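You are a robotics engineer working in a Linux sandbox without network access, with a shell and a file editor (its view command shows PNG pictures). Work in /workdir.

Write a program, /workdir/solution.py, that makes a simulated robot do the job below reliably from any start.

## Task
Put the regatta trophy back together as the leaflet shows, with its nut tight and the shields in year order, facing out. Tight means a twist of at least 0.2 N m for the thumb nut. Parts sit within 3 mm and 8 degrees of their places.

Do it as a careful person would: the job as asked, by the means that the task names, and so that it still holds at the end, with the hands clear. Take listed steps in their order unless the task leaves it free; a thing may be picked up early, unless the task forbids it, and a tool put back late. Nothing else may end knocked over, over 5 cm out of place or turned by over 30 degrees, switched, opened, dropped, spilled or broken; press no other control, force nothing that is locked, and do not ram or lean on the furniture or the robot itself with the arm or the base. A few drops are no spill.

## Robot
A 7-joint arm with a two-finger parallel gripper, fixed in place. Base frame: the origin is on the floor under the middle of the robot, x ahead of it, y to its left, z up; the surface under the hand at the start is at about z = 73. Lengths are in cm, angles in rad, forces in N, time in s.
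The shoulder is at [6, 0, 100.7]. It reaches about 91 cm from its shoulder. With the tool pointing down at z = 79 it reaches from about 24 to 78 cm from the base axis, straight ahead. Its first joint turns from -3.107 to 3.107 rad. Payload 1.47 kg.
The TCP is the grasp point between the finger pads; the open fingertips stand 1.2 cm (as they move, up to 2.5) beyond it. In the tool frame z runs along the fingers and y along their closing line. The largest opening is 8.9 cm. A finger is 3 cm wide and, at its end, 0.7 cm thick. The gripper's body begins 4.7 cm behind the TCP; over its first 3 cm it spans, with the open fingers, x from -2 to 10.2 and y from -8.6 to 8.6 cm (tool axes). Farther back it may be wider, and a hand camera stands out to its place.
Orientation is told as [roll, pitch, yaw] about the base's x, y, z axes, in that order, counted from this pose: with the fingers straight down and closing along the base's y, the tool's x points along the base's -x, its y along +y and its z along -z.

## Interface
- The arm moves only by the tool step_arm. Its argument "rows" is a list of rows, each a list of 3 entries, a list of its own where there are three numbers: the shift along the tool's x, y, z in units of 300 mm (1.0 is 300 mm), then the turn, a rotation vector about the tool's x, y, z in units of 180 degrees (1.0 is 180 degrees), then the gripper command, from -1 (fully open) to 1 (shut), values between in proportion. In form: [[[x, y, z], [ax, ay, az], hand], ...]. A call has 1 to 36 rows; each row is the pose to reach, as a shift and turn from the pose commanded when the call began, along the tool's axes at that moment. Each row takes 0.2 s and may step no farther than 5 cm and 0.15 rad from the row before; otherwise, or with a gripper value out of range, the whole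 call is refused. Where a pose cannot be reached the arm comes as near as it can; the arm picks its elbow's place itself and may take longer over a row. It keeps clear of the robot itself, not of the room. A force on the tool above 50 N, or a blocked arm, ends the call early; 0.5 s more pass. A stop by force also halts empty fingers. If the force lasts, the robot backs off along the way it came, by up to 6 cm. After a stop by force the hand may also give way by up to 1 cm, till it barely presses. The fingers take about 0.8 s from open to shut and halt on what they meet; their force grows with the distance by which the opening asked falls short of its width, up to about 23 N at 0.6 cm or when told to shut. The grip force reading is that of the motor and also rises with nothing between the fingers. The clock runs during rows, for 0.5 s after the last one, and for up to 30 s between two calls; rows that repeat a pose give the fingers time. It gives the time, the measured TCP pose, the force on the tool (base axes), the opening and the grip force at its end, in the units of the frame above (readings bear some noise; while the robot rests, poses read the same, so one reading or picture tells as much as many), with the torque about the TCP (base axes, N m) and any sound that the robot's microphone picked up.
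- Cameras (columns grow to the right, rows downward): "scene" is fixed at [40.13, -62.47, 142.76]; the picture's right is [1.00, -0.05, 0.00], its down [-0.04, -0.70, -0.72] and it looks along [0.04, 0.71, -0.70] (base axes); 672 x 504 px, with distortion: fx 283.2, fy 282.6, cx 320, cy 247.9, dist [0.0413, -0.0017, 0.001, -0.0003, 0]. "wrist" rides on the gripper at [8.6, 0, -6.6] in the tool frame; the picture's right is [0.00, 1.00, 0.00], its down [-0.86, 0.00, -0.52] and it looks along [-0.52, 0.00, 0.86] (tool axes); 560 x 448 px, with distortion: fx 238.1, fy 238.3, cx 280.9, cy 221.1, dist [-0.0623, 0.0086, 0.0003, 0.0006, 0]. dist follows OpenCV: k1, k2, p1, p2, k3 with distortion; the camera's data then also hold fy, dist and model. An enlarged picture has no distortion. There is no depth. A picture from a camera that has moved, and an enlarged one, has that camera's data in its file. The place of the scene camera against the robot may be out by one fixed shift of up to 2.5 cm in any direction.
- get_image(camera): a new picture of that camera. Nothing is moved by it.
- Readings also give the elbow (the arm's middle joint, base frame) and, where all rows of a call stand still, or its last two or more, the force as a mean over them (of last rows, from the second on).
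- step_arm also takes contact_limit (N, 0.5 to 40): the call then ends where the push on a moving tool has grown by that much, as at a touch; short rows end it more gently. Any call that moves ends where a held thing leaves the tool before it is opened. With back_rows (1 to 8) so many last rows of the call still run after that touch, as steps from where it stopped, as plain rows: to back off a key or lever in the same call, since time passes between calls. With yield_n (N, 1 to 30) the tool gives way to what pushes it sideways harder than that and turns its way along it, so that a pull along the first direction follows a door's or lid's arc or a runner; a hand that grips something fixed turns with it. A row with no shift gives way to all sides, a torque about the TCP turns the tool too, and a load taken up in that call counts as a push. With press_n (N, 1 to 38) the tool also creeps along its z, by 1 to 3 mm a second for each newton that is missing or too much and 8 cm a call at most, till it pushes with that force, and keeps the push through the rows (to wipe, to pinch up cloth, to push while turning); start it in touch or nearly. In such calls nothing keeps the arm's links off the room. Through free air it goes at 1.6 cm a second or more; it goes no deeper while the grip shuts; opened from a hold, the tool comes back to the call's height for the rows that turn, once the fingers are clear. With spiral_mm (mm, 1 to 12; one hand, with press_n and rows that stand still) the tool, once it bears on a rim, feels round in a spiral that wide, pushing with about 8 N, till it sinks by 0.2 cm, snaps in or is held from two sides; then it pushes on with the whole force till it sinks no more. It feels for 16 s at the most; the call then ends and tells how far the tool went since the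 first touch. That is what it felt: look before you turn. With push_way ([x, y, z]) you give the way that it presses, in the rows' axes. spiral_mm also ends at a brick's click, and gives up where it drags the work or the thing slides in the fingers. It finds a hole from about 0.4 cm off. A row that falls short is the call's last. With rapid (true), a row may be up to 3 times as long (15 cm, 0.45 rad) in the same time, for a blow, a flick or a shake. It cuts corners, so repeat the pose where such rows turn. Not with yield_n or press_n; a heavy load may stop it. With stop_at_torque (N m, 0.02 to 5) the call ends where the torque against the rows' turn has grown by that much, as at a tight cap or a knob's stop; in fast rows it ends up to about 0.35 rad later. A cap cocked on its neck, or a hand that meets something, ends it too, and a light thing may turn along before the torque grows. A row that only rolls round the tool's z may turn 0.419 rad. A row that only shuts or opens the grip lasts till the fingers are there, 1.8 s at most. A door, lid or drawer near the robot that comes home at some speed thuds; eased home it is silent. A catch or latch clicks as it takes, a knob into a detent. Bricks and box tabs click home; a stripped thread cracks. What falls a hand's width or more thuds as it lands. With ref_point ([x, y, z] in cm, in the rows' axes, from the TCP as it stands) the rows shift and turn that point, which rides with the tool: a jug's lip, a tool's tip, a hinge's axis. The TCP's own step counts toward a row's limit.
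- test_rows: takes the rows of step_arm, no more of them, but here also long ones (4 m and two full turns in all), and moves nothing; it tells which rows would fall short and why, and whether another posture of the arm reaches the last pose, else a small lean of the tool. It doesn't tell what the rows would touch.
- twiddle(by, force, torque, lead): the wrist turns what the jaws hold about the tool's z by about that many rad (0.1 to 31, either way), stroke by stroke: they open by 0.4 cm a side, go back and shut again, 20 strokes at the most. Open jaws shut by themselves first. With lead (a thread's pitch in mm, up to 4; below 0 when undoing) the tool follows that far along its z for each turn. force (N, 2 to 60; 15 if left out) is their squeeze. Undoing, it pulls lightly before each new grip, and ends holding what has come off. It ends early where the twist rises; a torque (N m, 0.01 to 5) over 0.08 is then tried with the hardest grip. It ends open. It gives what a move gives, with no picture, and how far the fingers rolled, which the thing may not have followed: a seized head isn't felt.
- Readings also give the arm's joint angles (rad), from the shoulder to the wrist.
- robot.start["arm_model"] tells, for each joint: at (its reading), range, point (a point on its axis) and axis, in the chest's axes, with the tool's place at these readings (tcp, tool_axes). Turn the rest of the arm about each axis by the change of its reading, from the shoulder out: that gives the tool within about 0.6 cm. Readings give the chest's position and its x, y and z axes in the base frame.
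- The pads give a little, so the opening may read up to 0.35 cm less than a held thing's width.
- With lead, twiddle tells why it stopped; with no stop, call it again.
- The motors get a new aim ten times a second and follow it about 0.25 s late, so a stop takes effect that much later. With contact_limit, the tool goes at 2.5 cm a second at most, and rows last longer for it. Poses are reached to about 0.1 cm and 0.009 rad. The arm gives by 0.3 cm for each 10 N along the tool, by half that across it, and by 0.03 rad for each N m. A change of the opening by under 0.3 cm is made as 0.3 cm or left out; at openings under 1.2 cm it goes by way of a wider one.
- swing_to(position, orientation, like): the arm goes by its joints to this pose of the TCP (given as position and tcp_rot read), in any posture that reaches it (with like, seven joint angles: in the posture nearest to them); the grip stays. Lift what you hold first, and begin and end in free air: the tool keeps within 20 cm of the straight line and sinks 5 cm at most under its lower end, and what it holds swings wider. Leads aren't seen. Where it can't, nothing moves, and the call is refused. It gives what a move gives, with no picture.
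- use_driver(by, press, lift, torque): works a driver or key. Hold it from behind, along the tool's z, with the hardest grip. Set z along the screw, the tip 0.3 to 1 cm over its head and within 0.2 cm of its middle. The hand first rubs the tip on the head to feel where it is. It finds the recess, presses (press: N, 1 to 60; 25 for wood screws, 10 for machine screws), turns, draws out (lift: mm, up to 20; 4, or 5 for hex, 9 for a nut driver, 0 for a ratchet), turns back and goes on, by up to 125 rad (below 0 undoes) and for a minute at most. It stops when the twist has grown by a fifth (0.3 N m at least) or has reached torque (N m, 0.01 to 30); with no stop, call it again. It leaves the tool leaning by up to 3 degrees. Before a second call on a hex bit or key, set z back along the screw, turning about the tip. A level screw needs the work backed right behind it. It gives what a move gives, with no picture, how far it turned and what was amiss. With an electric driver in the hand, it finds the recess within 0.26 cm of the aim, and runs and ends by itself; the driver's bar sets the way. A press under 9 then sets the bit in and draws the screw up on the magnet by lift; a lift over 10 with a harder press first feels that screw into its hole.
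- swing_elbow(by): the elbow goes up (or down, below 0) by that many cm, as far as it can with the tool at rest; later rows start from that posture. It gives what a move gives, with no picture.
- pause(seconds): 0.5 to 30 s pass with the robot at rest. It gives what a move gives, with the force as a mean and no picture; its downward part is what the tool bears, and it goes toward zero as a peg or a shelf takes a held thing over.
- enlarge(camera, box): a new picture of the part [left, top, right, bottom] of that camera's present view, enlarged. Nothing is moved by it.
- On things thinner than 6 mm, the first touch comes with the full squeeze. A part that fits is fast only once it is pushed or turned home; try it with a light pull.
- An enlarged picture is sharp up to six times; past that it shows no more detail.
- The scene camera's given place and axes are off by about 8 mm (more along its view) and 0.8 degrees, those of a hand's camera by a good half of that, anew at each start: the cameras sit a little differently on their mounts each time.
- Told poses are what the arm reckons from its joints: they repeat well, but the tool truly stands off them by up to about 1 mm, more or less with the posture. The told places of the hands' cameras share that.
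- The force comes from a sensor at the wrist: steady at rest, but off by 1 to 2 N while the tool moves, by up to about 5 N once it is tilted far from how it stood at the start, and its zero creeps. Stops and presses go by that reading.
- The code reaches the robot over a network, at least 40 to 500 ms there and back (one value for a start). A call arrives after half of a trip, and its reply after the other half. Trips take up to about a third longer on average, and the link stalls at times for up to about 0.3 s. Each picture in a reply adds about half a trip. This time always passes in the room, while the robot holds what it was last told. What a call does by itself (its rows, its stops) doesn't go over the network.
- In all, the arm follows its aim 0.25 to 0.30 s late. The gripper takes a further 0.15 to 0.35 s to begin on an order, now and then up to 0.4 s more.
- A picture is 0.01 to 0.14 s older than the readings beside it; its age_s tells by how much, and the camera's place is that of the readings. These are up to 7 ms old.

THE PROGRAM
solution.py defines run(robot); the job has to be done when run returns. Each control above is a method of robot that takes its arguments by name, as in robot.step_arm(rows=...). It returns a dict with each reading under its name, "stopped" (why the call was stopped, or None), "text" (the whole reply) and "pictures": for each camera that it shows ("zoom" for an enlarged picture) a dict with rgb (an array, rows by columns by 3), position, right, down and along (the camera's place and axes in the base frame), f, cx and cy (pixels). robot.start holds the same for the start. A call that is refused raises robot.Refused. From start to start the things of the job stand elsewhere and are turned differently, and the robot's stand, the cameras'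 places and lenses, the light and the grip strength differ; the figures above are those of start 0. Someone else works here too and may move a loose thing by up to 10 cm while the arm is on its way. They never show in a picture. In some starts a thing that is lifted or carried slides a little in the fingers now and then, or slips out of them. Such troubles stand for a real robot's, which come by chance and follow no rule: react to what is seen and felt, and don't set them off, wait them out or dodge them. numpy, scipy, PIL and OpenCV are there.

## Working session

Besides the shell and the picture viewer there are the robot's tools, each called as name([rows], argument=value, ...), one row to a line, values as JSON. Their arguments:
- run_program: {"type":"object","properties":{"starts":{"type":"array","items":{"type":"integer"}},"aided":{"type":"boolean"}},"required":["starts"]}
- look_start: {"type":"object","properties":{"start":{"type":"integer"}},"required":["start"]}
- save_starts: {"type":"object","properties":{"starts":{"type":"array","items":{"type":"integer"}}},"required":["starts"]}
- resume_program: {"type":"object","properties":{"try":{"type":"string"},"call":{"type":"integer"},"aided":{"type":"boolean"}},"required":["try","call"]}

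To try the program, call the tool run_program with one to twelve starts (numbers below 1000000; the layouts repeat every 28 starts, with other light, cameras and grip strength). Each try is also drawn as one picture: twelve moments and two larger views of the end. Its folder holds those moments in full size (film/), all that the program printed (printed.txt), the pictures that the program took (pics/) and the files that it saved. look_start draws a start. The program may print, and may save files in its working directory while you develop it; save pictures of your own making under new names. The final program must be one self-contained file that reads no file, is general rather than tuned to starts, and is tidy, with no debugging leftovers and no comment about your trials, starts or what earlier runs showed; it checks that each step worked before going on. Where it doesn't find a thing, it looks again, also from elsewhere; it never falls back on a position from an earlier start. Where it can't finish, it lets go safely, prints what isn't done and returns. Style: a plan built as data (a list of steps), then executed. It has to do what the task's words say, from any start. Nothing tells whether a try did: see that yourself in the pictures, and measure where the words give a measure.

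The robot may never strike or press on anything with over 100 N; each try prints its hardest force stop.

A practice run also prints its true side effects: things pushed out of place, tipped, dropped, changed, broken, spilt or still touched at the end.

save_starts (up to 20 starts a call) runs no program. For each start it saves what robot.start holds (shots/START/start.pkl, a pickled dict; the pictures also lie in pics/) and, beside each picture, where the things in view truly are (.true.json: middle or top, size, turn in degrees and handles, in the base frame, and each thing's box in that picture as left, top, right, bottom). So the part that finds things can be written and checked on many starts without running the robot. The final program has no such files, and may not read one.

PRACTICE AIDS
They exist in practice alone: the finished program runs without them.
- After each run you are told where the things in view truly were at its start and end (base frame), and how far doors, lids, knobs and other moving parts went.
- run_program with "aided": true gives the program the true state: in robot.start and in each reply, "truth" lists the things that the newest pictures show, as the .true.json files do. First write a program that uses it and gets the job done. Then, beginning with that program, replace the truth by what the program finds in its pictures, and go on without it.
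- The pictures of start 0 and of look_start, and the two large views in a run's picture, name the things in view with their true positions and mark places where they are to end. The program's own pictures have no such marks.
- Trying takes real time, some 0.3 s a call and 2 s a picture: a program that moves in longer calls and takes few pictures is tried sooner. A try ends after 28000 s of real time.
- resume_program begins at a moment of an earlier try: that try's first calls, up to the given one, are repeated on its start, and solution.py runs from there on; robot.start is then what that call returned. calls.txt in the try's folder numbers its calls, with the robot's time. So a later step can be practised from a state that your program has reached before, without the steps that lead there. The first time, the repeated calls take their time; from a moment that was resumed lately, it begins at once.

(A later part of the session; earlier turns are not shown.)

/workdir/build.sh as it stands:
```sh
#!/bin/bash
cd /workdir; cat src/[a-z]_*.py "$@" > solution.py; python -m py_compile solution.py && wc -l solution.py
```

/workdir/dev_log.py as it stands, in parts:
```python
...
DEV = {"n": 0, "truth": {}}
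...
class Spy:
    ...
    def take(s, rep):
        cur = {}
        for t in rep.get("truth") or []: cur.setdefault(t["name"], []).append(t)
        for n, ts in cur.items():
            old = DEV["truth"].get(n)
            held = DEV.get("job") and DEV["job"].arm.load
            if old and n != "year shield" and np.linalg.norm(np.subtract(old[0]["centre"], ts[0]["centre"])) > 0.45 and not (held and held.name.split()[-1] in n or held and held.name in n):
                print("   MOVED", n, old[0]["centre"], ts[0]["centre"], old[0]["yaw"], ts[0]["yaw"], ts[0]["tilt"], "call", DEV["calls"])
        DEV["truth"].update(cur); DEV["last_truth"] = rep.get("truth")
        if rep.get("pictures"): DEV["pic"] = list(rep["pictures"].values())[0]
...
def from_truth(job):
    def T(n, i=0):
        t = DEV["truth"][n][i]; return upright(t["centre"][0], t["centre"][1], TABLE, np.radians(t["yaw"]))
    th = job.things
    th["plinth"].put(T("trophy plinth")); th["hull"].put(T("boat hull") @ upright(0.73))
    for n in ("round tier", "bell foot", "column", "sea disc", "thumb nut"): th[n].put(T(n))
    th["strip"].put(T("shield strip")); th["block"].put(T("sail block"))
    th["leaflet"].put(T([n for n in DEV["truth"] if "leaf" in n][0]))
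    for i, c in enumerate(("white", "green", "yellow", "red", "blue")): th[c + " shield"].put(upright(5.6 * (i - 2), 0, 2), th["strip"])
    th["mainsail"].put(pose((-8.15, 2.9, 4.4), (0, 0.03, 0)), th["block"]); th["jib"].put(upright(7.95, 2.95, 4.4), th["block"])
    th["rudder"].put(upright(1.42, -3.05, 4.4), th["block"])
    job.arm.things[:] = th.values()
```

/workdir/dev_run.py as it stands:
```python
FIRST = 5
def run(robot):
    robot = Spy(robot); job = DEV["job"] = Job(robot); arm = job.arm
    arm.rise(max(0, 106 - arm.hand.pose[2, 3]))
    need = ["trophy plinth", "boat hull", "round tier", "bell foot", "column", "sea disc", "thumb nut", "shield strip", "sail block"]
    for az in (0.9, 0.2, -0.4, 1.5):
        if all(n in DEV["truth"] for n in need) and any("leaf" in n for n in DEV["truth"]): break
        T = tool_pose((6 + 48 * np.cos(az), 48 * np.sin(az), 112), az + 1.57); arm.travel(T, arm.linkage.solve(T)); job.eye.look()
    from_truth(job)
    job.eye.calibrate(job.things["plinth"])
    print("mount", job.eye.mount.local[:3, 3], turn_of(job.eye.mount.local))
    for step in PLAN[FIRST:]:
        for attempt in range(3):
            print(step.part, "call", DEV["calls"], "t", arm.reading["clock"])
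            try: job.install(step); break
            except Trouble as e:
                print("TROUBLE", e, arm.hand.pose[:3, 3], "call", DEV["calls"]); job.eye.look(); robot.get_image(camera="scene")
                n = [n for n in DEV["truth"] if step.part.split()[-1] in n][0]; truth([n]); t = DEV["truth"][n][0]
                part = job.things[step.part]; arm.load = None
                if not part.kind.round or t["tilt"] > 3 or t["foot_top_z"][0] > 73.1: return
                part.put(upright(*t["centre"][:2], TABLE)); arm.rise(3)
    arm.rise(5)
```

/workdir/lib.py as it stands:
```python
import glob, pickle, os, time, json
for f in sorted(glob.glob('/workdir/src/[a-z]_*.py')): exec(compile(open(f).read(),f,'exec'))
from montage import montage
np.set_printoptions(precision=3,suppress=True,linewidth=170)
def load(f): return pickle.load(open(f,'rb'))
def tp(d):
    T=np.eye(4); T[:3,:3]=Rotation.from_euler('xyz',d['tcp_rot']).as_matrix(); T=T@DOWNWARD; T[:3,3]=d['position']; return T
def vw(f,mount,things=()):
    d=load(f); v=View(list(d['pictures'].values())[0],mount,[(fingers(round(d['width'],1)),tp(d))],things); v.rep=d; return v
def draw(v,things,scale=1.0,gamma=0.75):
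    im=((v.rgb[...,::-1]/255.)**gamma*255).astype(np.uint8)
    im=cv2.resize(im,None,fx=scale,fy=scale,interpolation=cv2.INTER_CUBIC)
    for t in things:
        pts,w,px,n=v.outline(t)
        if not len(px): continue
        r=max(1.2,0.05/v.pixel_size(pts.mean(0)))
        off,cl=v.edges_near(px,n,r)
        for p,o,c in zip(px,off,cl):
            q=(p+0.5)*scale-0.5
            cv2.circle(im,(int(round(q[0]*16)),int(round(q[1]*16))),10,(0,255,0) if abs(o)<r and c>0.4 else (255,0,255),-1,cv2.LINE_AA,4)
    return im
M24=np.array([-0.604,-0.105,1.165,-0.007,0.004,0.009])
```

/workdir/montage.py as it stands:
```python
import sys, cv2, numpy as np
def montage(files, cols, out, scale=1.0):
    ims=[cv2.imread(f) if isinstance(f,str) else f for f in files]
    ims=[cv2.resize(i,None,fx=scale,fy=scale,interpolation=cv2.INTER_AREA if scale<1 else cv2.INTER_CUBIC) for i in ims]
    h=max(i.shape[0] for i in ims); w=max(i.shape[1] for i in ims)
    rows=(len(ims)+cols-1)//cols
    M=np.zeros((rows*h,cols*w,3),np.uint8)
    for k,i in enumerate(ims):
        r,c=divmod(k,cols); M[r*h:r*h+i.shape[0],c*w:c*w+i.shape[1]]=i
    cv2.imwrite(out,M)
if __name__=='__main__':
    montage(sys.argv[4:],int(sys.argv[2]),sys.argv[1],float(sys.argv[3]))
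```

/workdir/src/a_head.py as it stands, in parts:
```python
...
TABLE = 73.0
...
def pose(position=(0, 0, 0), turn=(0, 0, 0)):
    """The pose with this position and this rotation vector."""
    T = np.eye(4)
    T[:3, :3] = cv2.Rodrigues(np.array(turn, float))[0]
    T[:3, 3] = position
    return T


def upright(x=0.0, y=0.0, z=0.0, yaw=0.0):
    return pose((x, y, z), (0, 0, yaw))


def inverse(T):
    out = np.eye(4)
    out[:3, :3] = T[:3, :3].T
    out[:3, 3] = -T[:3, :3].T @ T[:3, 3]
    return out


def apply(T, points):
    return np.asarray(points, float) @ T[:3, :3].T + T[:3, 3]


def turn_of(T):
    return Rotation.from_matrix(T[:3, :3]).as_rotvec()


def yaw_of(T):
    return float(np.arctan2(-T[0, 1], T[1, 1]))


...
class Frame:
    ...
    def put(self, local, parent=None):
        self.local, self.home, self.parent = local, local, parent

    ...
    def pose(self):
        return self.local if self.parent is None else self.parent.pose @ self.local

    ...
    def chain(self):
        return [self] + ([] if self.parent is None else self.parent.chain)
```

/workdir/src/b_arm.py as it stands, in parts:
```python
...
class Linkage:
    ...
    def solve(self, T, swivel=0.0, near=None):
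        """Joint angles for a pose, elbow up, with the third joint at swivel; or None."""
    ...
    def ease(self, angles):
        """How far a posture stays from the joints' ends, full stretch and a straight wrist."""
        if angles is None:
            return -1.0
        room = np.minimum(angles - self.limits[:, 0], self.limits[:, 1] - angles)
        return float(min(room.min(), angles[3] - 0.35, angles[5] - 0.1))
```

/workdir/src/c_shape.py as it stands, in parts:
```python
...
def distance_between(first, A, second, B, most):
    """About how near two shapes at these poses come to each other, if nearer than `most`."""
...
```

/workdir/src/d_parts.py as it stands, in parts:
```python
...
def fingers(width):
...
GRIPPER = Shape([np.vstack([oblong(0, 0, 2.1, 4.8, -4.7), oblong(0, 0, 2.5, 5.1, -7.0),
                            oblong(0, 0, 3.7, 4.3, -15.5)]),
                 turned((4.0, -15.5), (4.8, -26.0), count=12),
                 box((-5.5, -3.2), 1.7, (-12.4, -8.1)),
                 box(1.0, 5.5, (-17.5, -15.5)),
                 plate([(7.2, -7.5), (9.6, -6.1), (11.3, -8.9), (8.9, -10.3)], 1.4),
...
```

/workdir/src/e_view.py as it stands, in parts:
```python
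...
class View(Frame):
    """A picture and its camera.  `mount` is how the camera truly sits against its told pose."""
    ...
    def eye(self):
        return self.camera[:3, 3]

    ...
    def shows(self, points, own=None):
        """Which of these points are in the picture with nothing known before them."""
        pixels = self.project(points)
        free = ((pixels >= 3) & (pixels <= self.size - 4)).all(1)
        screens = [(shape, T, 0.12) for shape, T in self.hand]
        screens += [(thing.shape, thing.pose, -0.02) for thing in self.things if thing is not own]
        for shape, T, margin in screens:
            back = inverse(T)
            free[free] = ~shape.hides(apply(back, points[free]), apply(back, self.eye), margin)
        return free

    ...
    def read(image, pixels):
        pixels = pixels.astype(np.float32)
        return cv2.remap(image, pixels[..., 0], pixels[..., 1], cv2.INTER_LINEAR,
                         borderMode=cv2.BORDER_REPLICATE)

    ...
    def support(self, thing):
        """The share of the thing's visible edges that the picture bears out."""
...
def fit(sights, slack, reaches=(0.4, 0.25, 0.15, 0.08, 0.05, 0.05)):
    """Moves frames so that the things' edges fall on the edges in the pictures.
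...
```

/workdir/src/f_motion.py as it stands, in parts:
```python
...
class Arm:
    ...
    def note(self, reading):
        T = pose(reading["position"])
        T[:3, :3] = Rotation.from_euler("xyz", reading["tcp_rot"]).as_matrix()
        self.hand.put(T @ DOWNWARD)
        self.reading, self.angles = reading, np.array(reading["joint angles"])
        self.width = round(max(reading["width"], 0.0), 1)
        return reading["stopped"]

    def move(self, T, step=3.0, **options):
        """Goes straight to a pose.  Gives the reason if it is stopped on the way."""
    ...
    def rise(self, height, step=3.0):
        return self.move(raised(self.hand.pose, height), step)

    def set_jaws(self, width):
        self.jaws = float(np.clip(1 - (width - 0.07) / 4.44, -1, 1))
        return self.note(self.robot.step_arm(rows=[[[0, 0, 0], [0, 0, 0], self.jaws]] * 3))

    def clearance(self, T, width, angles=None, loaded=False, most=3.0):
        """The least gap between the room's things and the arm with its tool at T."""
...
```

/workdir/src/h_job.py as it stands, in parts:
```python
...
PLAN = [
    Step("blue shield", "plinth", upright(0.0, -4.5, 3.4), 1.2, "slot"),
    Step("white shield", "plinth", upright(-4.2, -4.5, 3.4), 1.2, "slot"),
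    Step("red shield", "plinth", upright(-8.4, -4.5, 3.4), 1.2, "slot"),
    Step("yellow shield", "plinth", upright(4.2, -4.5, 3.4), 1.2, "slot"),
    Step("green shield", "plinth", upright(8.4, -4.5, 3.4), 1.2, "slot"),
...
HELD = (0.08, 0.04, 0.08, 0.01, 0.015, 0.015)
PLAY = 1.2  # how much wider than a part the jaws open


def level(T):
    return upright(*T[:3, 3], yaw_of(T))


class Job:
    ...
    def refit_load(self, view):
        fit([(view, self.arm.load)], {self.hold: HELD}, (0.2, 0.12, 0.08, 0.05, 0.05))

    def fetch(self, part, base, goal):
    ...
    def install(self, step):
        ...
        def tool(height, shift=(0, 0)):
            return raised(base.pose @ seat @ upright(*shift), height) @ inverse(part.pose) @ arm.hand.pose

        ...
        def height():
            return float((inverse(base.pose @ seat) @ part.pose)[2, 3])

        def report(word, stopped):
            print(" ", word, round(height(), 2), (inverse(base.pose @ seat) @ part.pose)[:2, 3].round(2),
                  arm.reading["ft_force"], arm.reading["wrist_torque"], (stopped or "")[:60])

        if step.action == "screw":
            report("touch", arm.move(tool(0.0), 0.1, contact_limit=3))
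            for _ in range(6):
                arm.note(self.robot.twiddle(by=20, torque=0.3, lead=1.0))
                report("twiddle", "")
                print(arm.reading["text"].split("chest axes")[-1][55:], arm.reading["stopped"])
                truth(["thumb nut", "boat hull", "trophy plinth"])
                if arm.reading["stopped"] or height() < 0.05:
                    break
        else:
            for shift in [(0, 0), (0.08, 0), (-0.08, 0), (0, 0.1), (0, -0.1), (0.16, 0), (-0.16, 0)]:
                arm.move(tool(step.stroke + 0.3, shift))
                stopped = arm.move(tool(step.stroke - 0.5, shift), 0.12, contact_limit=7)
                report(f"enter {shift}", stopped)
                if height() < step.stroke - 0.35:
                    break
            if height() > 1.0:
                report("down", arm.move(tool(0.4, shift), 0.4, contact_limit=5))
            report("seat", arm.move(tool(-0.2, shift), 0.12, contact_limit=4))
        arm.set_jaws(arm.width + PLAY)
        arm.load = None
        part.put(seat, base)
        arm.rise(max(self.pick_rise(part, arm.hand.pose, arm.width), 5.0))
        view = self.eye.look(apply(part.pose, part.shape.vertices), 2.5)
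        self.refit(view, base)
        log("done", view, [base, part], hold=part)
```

View /workdir/tmp/m.png

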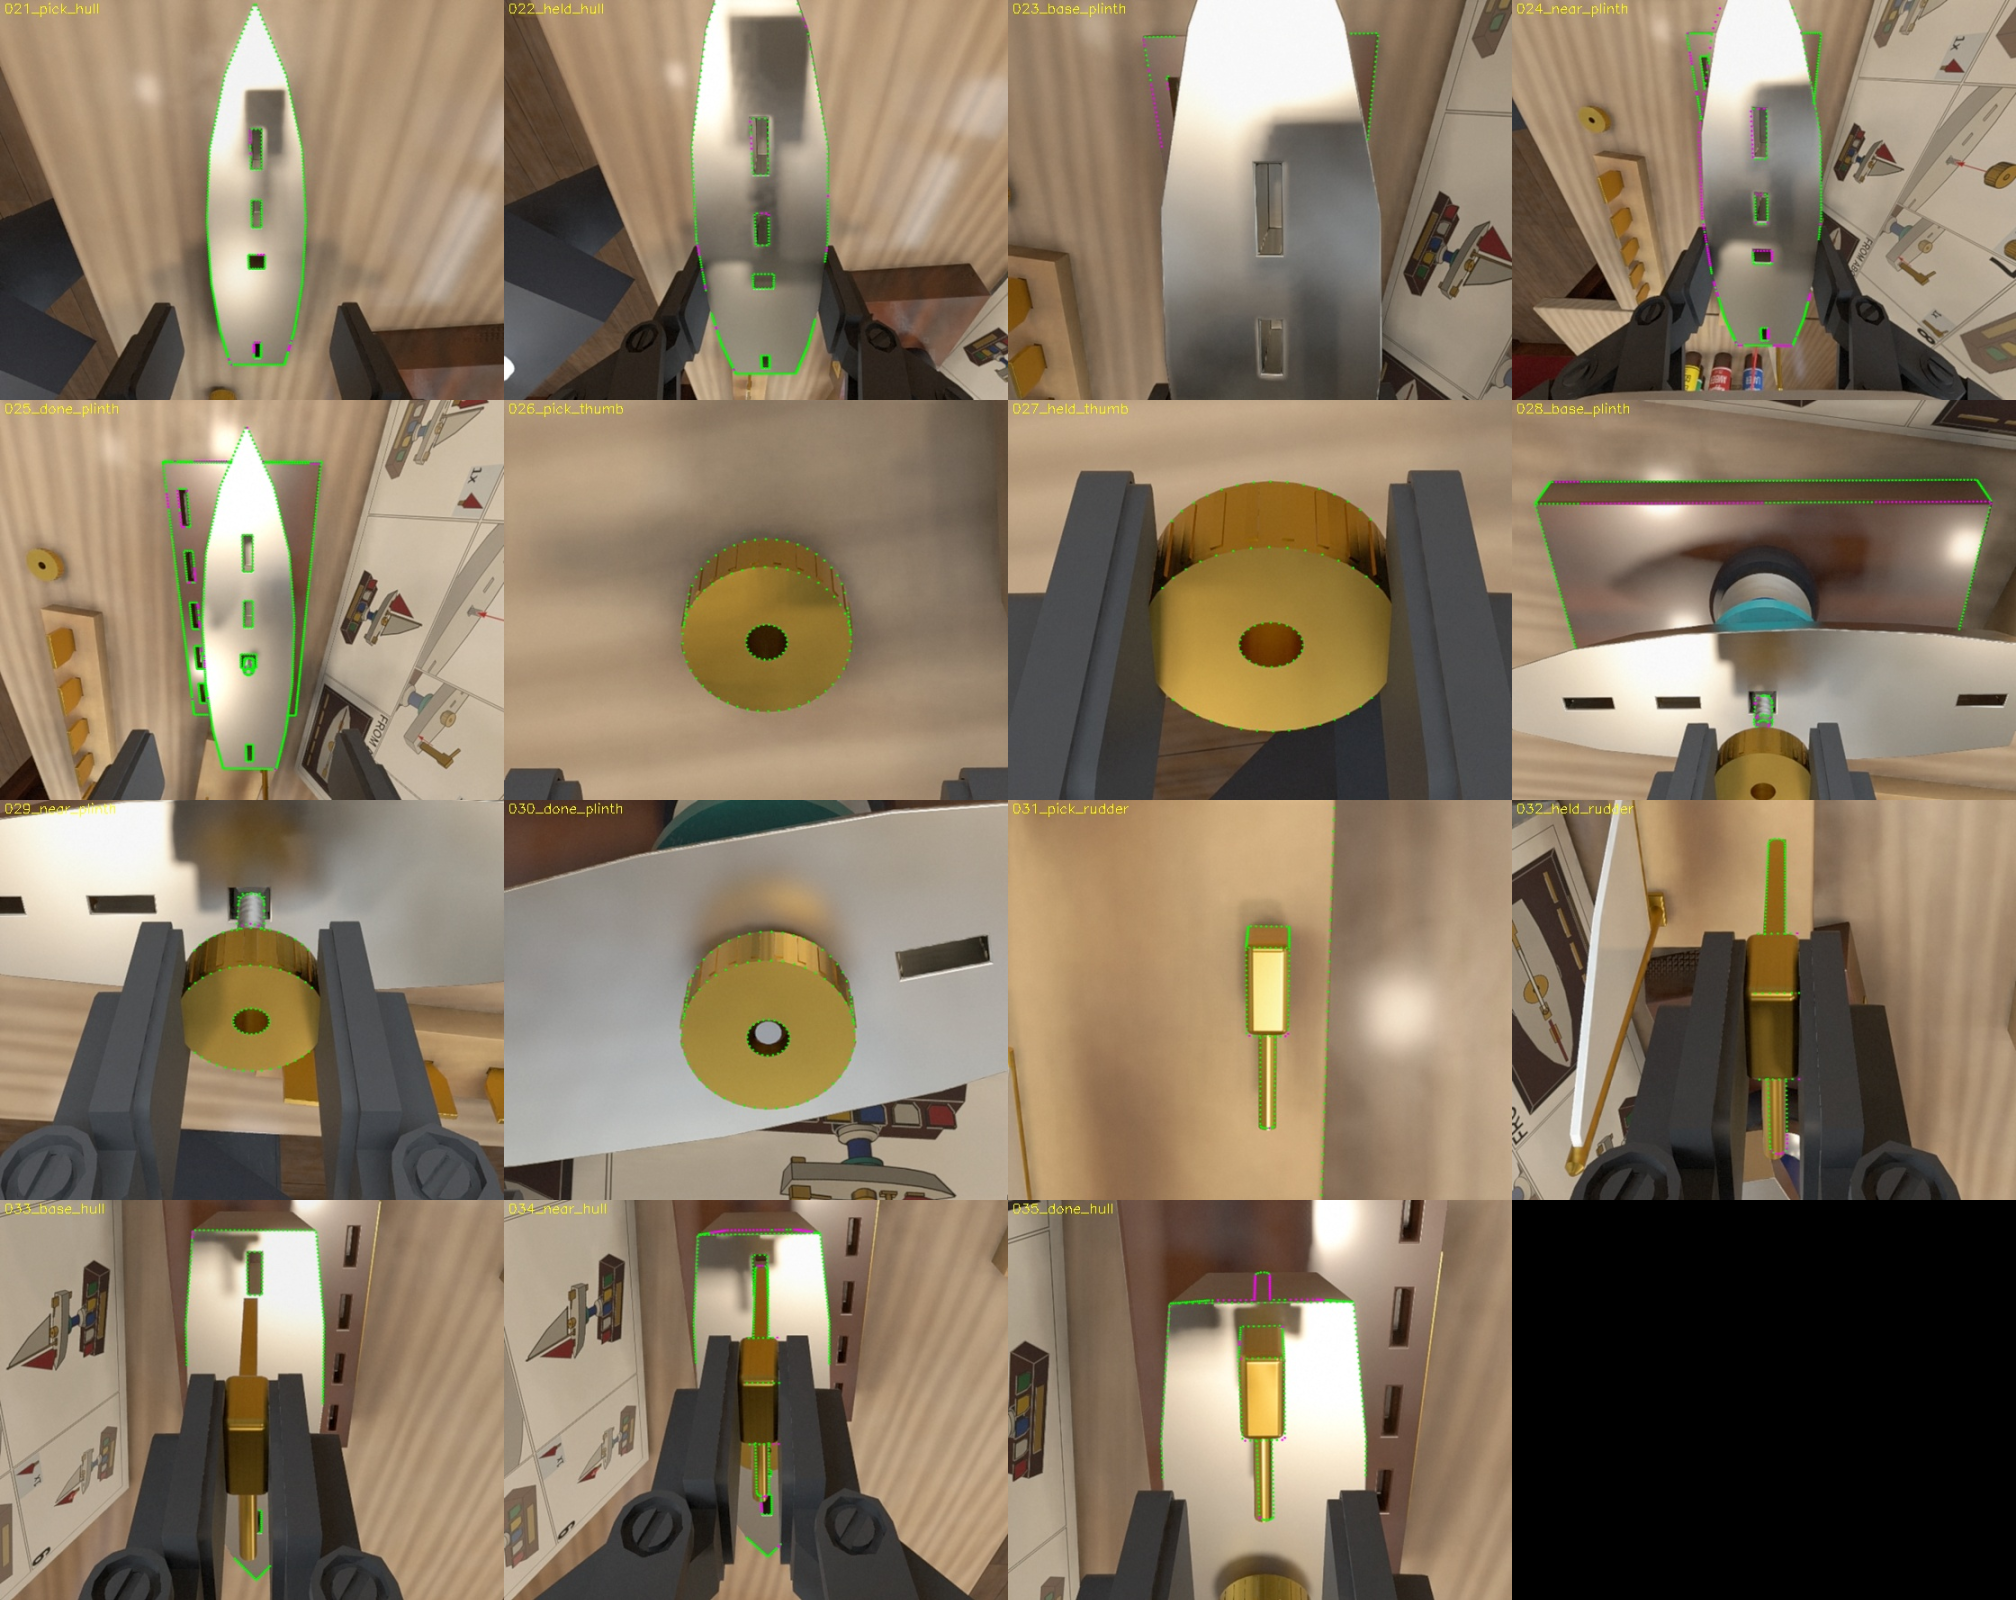

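```bash
cd /workdir; cat >> lib.py <<'E'
class FakeRobot:
    class Refused(Exception): pass
    def __init__(s,start): s.start=load(f'/workdir/shots/{start}/start.pkl'); s.start.setdefault('stopped',None)
def restore(f,start=None):
    """job and view from a dev log pickle"""
    d=load(f); start=int(f.split('_start')[1].split('/')[0])%28 if start is None else start
    job=Job(FakeRobot(start)); job.arm.hand.put(d['hand']); job.arm.width=d['width']
    job.eye.mount.local=d['mount']; job.hold.put(d['hold'][0],job.arm.hand); job.hold.local=d['hold'][1]
    for n,(home,local,par) in d['things'].items():
        t=job.things[n]; t.put(home,None if par is None else job.hold if par=='hold' else job.things[par]); t.local=local
        if par=='hold': job.arm.load=t
    job.arm.things[:]=[job.things[n] for n in d['things']]
    v=View(d['pic'],job.eye.mount,[(fingers(d['width']),d['hand'])],job.arm.things); v.d=d
    return job,v
E
cat > t5.py <<'E'
from lib import *
job,v=restore('runs/012_start0/035_done_hull.pkl')
arm=job.arm; part=job.things['mainsail']; base=job.things['hull']; goal=base.pose@PLAN[12].seat
for g in part.kind.grips:
    T=level(part.pose)@g.tool; w=g.width+PLAY
    print(round(g.cost,2),[round(distance_between(GRIPPER,T,t.shape,t.pose,3),2) for t in (part,job.things['jib'],job.things['leaflet'])],[round(distance_between(fingers(1.5),T,t.shape,t.pose,3),2) for t in (part,job.things['jib'])],arm.clearance(T,w),arm.linkage.ease(arm.linkage.solve(T)),arm.clearance(goal@g.tool,w),arm.linkage.ease(arm.linkage.solve(goal@g.tool)))
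E
python t5.py
```

```text
0.0 [0.83, 3, 3.0] [0.2, 3.0] 0.20331184555644732 0.9595191657904397 3.0 1.0930128533742298
0.26 [1.51, 3, 3.0] [0.23, 3.0] 0.2290492505257622 1.043453896361766 3.0 1.1452527494499702
0.61 [2.95, 3.0, 3.0] [0.21, 3.0] 0.21360528652116229 0.8770885089996779 3.0 1.0449676215125598
0.79 [3.0, 3.0, 3.0] [0.21, 3.0] 0.20598033773391167 0.7748981652835277 3.0 0.9630001756783808
0.36 [0.75, 3, 3.0] [0.18, 3.0] 0.17900191733338655 0.9438964237081612 3.0 1.1240528648095973
0.62 [0.84, 3, 3.0] [0.18, 3.0] 0.1790666061434194 1.0102678823862996 3.0 1.212193372470335
0.0 [0.83, 3, 3.0] [0.2, 3.0] 0.20331184555644732 0.959601960799915 3.0 1.0930596974828342
0.26 [0.75, 3, 3.0] [0.18, 3.0] 0.17900191733338655 0.9439669060160295 3.0 1.124095856380629
0.61 [0.91, 3, 3.0] [0.18, 3.0] 0.1828467361320283 1.0480265966729723 3.0 1.0808737931538808
0.79 [1.12, 3, 3.0] [0.18, 3.0] 0.18291142494206114 0.9736950820916483 3.0 0.9898819346112688
0.36 [1.51, 3.0, 3.0] [0.23, 3.0] 0.2290492505257622 1.0432104345631639 3.0 1.145297144535614
0.62 [2.44, 2.12, 3.0] [0.22, 3.0] 0.216340086652981 0.9249710724696257 3.0 1.1854082703788604
```

```bash
cd /workdir; python - <<'E'
s=open('src/h_job.py').read()
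s=s.replace("PLAY = 1.2","PLAY = 1.6")
s=s.replace('''def level(T):
    return upright(*T[:3, 3], yaw_of(T))
''','''def level(T, grip):
    """The pose turned upright about the point where it is gripped."""
    point = grip.tool[:3, 3]
    return upright(*apply(T, point), yaw_of(T)) @ pose(-point)
''').replace("level(part.pose)","level(part.pose, grip)")
s=s.replace('''        fit([(view, self.arm.load)], {self.hold: HELD}, (0.2, 0.12, 0.08, 0.05, 0.05))
''','''        part, hold = self.arm.load, self.hold
        fit([(view, part)], {hold: HELD}, (0.2, 0.12, 0.08, 0.05, 0.05))
        best = view.support(part), hold.home, hold.local
        if best[0] < 0.7:
            home = hold.home
            down = -self.arm.hand.pose[2, :3]
            for slide in (0.0, 0.3, 0.6, 0.9):
                for turn in (-0.1, 0, 0.1):
                    hold.put(pose(slide * down, (0, turn, 0)) @ home, self.arm.hand)
                    fit([(view, part)], {hold: SLID}, (0.3, 0.2, 0.12, 0.08, 0.05, 0.05))
                    if view.support(part) > best[0] + 0.03:
                        best = view.support(part), hold.local, hold.local
            D = inverse(home) @ best[2]
            print("  SLIDE?", round(best[0], 2), D[:3, 3], np.degrees(turn_of(D)))
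        _, hold.home, hold.local = best
''').replace("PLAY = 1.6","SLID = (0.2, 0.04, 0.2, 0.01, 0.06, 0.015)\nPLAY = 1.6")
a=s.index("            for shift in [(0, 0), (0.08, 0)"); b=s.index("        arm.set_jaws(arm.width + PLAY)\n        arm.load = None")
s=s[:a]+'''            shift = (0.15, 0.0) if step.action == "slot" else (0, 0)
            arm.move(tool(step.stroke + 0.3, shift))
            stopped = arm.move(tool(step.stroke - 0.5, shift), 0.12, contact_limit=7)
            report("enter", stopped)
            for _ in range(3):
                if not stopped:
                    stopped = arm.move(tool(0.0, shift), 0.25, contact_limit=7)
                    report("down", stopped)
                if height() < 0.35:
                    break
                t0 = arm.reading["clock"]
                arm.note(self.robot.step_arm(rows=[[[0, 0, 0], [0, 0, 0], 1]] * 3, press_n=6, spiral_mm=3,
                                             push_way=list(-arm.hand.pose[2, :3])))
                report("spiral", "")
                print("   ", arm.reading["stopped"], "|", arm.reading["text"].split("chest axes")[-1][55:], arm.reading["clock"] - t0)
                stopped = None
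                shift = tuple((inverse(base.pose @ seat) @ part.pose)[:2, 3])
'''+s[b:]
s=s.replace('''print(arm.reading["text"].split("chest axes")[-1][55:], arm.reading["stopped"])''','''print(arm.reading["text"][:200].split("clock")[0], "|", arm.reading["text"].split("chest axes")[-1][50:], arm.reading["stopped"])''')
s=s.replace('''                if arm.reading["stopped"] or height() < 0.05:
                    break''','''                if arm.reading["stopped"] or _ == 2:
                    break''')
open('src/h_job.py','w').write(s)
s=open('src/e_view.py').read()
s=s.replace('''        screens = [(shape, T, 0.12) for shape, T in self.hand]
''','''        held = own is not None and not isinstance(own.chain[-1], Thing)
        screens = [(shape, T, -0.05 if held else 0.12) for shape, T in self.hand]
''')
open('src/e_view.py','w').write(s)
s=open('dev_log.py').read()
s=s.replace('''    th["strip"].put(T("shield strip")); th["block"].put(T("sail block"))''','''    ys = DEV["truth"]["year shield"]
    th["strip"].put(T("shield strip") if "shield strip" in DEV["truth"] else upright(*np.mean([y["centre"][:2] for y in DEV["all_shields"]], 0), TABLE, np.radians(ys[0]["yaw"]))); th["block"].put(T("sail block"))''')
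s=s.replace('''        DEV["truth"].update(cur);''','''        if len(cur.get("year shield", [])) == 5: DEV["all_shields"] = cur["year shield"]
        DEV["truth"].update(cur);''')
open('dev_log.py','w').write(s)
s=open('dev_run.py').read()
s=s.replace("FIRST = 5","FIRST = 3").replace('''t = DEV["truth"][n][0]
''','''t = DEV["truth"][n][0]; print("   ", t)
''').replace('''if not part.kind.round or t["tilt"] > 3 or t["foot_top_z"][0] > 73.1: return''','''if not part.kind.round or t["tilt"] > 3 or t["foot_top_z"][0] > 73.1: arm.rise(3); break''')
s=s.replace('''    arm.rise(5)''','''    arm.rise(5); print("\\n" * 1 + " " * 3000)''')
open('dev_run.py','w').write(s)
E
./build.sh dev_log.py dev_run.py
```

```text
991 solution.py
```

run_program(starts=[23,1,2,3], aided=true)

```text
start 23: the program ran to its end; ended at 669 s after 337 calls; force stops 0; side effects: none; picture: runs/013_start23/film.png
truly, at the start (base frame, cm): trophy plinth middle [52.6, 12.4, 80.2], turned 3.0 degrees; round tier middle [49.0, 25.0, 73.9], turned -9.0 degrees; bell foot middle [57.7, 44.2, 73.8], turned -147.0 degrees; column middle [32.0, 44.0, 74.3], turned -15.0 degrees; sea disc middle [46.0, 36.4, 73.6], turned -103.0 degrees; boat hull middle [34.2, 19.9, 74.3], turned -83.0 degrees; mainsail middle [53.3, -14.9, 83.0], turned -102.0 degrees; jib sail middle [51.0, -25.8, 81.3], turned -102.0 degrees; rudder middle [46.5, -18.0, 76.2], turned -102.0 degrees; year shield middle [35.1, -20.2, 76.0], turned -90.0 degrees; year shield middle [35.1, -3.4, 76.0], turned -90.0 degrees; year shield middle [35.1, -25.8, 76.0], turned -90.0 degrees; year shield middle [35.1, -14.6, 76.0], turned -90.0 degrees; year shield middle [35.1, -9.0, 76.0], turned -90.0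 degrees; thumb nut middle [56.6, 28.1, 73.7], turned 156.0 degrees; sail block middle [49.5, -18.4, 75.2], turned -102.0 degrees
truly, at the end (base frame, cm): trophy plinth middle [52.6, 12.4, 80.2], turned 3.0 degrees; round tier middle [52.6, 13.0, 77.3], turned 70.0 degrees; bell foot middle [52.6, 13.0, 79.0], turned -177.0 degrees; column middle [52.6, 13.0, 81.1], turned 25.0 degrees; sea disc middle [52.5, 13.1, 83.0], turned -110.0 degrees; boat hull middle [51.8, 13.1, 84.9], turned 2.0 degrees; mainsail middle [53.5, 13.2, 91.8], turned 2.0 degrees; jib sail middle [45.5, 12.9, 90.1], turned 2.0 degrees; rudder middle [58.9, 13.4, 85.0], turned 2.0 degrees; year shield middle [35.1, -20.2, 76.0], turned -90.0 degrees; year shield middle [35.0, -3.4, 76.0], turned -90.0 degrees; year shield middle [35.1, -25.8, 76.0], turned -90.0 degrees; year shield middle [57.0, 8.1, 77.4], turned 2.0 degrees; year shield middle [61.2, 8.4, 77.4], turned 3.0 degrees; thumb nut middle [52.6, 13.1, 86.9], turned 63.0 degrees; leaflet middle [75.6, 7.0, 86.3], turned -90.0 degrees

start 1: the program crashed; ended at 26 s after 14 calls; force stops 0; side effects: none; picture: runs/013_start1/film.png
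truly, at the start (base frame, cm): trophy plinth middle [47.5, 42.7, 80.2], turned 148.0 degrees; round tier middle [16.7, 68.0, 73.9], turned 62.0 degrees; bell foot middle [33.1, 34.8, 73.8], turned -81.0 degrees; column middle [20.6, 61.7, 74.3], turned -116.0 degrees; sea disc middle [31.0, 60.9, 73.6], turned -163.0 degrees; boat hull middle [18.9, 45.3, 74.3], turned -61.0 degrees; mainsail middle [70.3, 30.8, 83.0], turned -43.0 degrees; jib sail middle [78.4, 23.2, 81.3], turned -43.0 degrees; rudder middle [69.4, 23.4, 76.2], turned -43.0 degrees; year shield middle [51.5, 15.2, 76.0], turned -34.0 degrees; year shield middle [37.7, 24.7, 76.0], turned -34.0 degrees; year shield middle [56.1, 12.0, 76.0], turned -34.0 degrees; year shield middle [46.9, 18.3, 76.0], turned -34.0 degrees; year shield middle [42.3, 21.5, 76.0], turned -34.0 degrees; thumb nut middle [28.9, 27.2, 73.7], turned -10.0 degrees; shield strip middle [46.9, 18.3, 74.0], turned -34.0 degrees
truly, at the end (base frame, cm): trophy plinth middle [47.5, 42.7, 80.2], turned 148.0 degrees; round tier middle [16.7, 68.0, 73.9], turned 62.0 degrees; bell foot middle [33.1, 34.8, 73.8], turned -81.0 degrees; column middle [20.6, 61.7, 74.3], turned -116.0 degrees; sea disc middle [31.0, 60.9, 73.6], turned -163.0 degrees; boat hull middle [18.9, 45.3, 74.3], turned -61.0 degrees; mainsail middle [70.3, 30.8, 83.0], turned -43.0 degrees; jib sail middle [78.4, 23.2, 81.3], turned -43.0 degrees; rudder middle [69.4, 23.4, 76.2], turned -43.0 degrees; year shield middle [51.5, 15.2, 76.0], turned -34.0 degrees; year shield middle [37.7, 24.7, 76.0], turned -34.0 degrees; year shield middle [56.1, 12.0, 76.0], turned -34.0 degrees; year shield middle [46.9, 18.3, 76.0], turned -34.0 degrees; year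 shield middle [42.3, 21.5, 76.0], turned -34.0 degrees; thumb nut middle [28.9, 27.2, 73.7], turned -10.0 degrees
Traceback (most recent call last):
  File "solution.py", line 978, in run
    from_truth(job)
    ~~~~~~~~~~^^^^^
  File "solution.py", line 964, in from_truth
    th["strip"].put(T("shield strip") if "shield strip" in DEV["truth"] else upright(*np.mean([y["centre"][:2] for y in DEV["all_shields"]], 0), TABLE, np.radians(ys[0]["yaw"]))); th["block"].put(T("sail block"))
                                                                                                                                                                                                    ~^^^^^^^^^^^^^^
  File "solution.py", line 959, in T
    t = DEV["truth"][n][i]; return upright(t["centre"][0], t["centre"][1], TABLE, np.radians(t["yaw"]))
        ~~~~~~~~~~~~^^^
KeyError: 'sail block'

start 2: the program ran to its end; ended at 706 s after 329 calls; force stops 0; side effects: none; picture: runs/013_start2/film.png
truly, at the start (base frame, cm): trophy plinth middle [30.6, 49.8, 80.2], turned -52.0 degrees; round tier middle [19.7, 41.7, 73.9], turned -130.0 degrees; bell foot middle [18.2, 70.8, 73.8], turned -133.0 degrees; column middle [12.8, 74.7, 74.3], turned 106.0 degrees; sea disc middle [5.9, 65.6, 73.6], turned -174.0 degrees; boat hull middle [4.7, 51.1, 74.3], turned -59.0 degrees; mainsail middle [46.6, 32.6, 83.0], turned -55.0 degrees; jib sail middle [52.9, 23.5, 81.3], turned -55.0 degrees; rudder middle [44.2, 25.6, 76.2], turned -55.0 degrees; year shield middle [40.2, 18.2, 76.0], turned -45.0 degrees; year shield middle [28.3, 30.2, 76.0], turned -45.0 degrees; year shield middle [44.1, 14.3, 76.0], turned -45.0 degrees; year shield middle [36.2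, 22.2, 76.0], turned -45.0 degrees; year shield middle [32.3, 26.2, 76.0], turned -45.0 degrees; thumb nut middle [13.0, 56.6, 73.7], turned -99.0 degrees; red lead middle [-13.2, 75.9, 73.3]
truly, at the end (base frame, cm): trophy plinth middle [30.6, 49.8, 80.2], turned -52.0 degrees; round tier middle [31.1, 50.2, 77.3], turned -142.0 degrees; bell foot middle [31.2, 50.2, 79.0], turned -73.0 degrees; boat hull middle [30.7, 50.9, 84.9], turned -52.0 degrees; mainsail middle [31.8, 49.5, 91.8], turned -52.0 degrees; jib sail middle [26.9, 55.7, 90.1], turned -51.0 degrees; rudder middle [35.1, 45.2, 85.0], turned -52.0 degrees; year shield middle [40.1, 18.2, 76.0], turned -45.0 degrees; year shield middle [28.2, 30.1, 76.0], turned -45.0 degrees; year shield middle [44.1, 14.2, 76.0], turned -45.0 degrees; year shield middle [29.7, 43.7, 77.4], turned -52.0 degrees; year shield middle [32.3, 40.4, 77.4], turned -52.0 degrees; thumb nut middle [31.2, 50.2, 86.9], turned -144.0 degrees; leaflet middle [49.6, 60.6, 86.3], turned -47.0 degrees

start 3: the program ran to its end; ended at 687 s after 335 calls; force stops 0; side effects: none; picture: runs/013_start3/film.png
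truly, at the start (base frame, cm): trophy plinth middle [43.7, 38.8, 80.2], turned -49.0 degrees; round tier middle [35.5, 68.8, 73.9], turned -111.0 degrees; bell foot middle [16.6, 70.8, 73.8], turned 101.0 degrees; column middle [21.7, 62.8, 74.3], turned -64.0 degrees; sea disc middle [29.7, 50.0, 73.6], turned -173.0 degrees; boat hull middle [14.3, 35.3, 74.3], turned 128.0 degrees; mainsail middle [58.9, 24.9, 83.0], turned -43.0 degrees; jib sail middle [67.0, 17.3, 81.3], turned -43.0 degrees; rudder middle [58.0, 17.6, 76.2], turned -43.0 degrees; year shield middle [50.4, 9.0, 76.0], turned -38.0 degrees; year shield middle [37.1, 19.3, 76.0], turned -38.0 degrees; year shield middle [54.8, 5.6, 76.0], turned -38.0 degrees; year shield middle [45.9, 12.4, 76.0], turned -38.0 degrees; year shield middle [41.5, 15.9, 76.0], turned -38.0 degrees; thumb nut middle [30.8, 23.7, 73.7], turned -86.0 degrees; shield strip middle [45.9, 12.4, 74.0], turned -38.0 degrees
truly, at the end (base frame, cm): trophy plinth middle [43.7, 38.8, 80.2], turned -49.0 degrees; round tier middle [44.2, 39.3, 77.3], turned -161.0 degrees; bell foot middle [44.2, 39.3, 79.0], turned -49.0 degrees; sea disc middle [44.2, 39.2, 83.0], turned 153.0 degrees; boat hull middle [43.7, 39.9, 84.9], turned -49.0 degrees; mainsail middle [44.8, 38.6, 91.8], turned -49.0 degrees; jib sail middle [39.6, 44.6, 90.1], turned -49.0 degrees; rudder middle [48.3, 34.5, 85.0], turned -49.0 degrees; year shield middle [50.4, 9.0, 76.0], turned -38.0 degrees; year shield middle [37.1, 19.3, 76.0], turned -38.0 degrees; year shield middle [54.8, 5.6, 76.0], turned -38.0 degrees; year shield middle [43.0, 32.6, 77.4], turned -47.0 degrees; year shield middle [45.9, 29.6, 77.4], turned -49.0 degrees;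 thumb nut middle [44.2, 39.2, 86.9], turned -77.0 degrees; leaflet middle [65.3, 46.8, 86.3], turned -48.0 degrees
```

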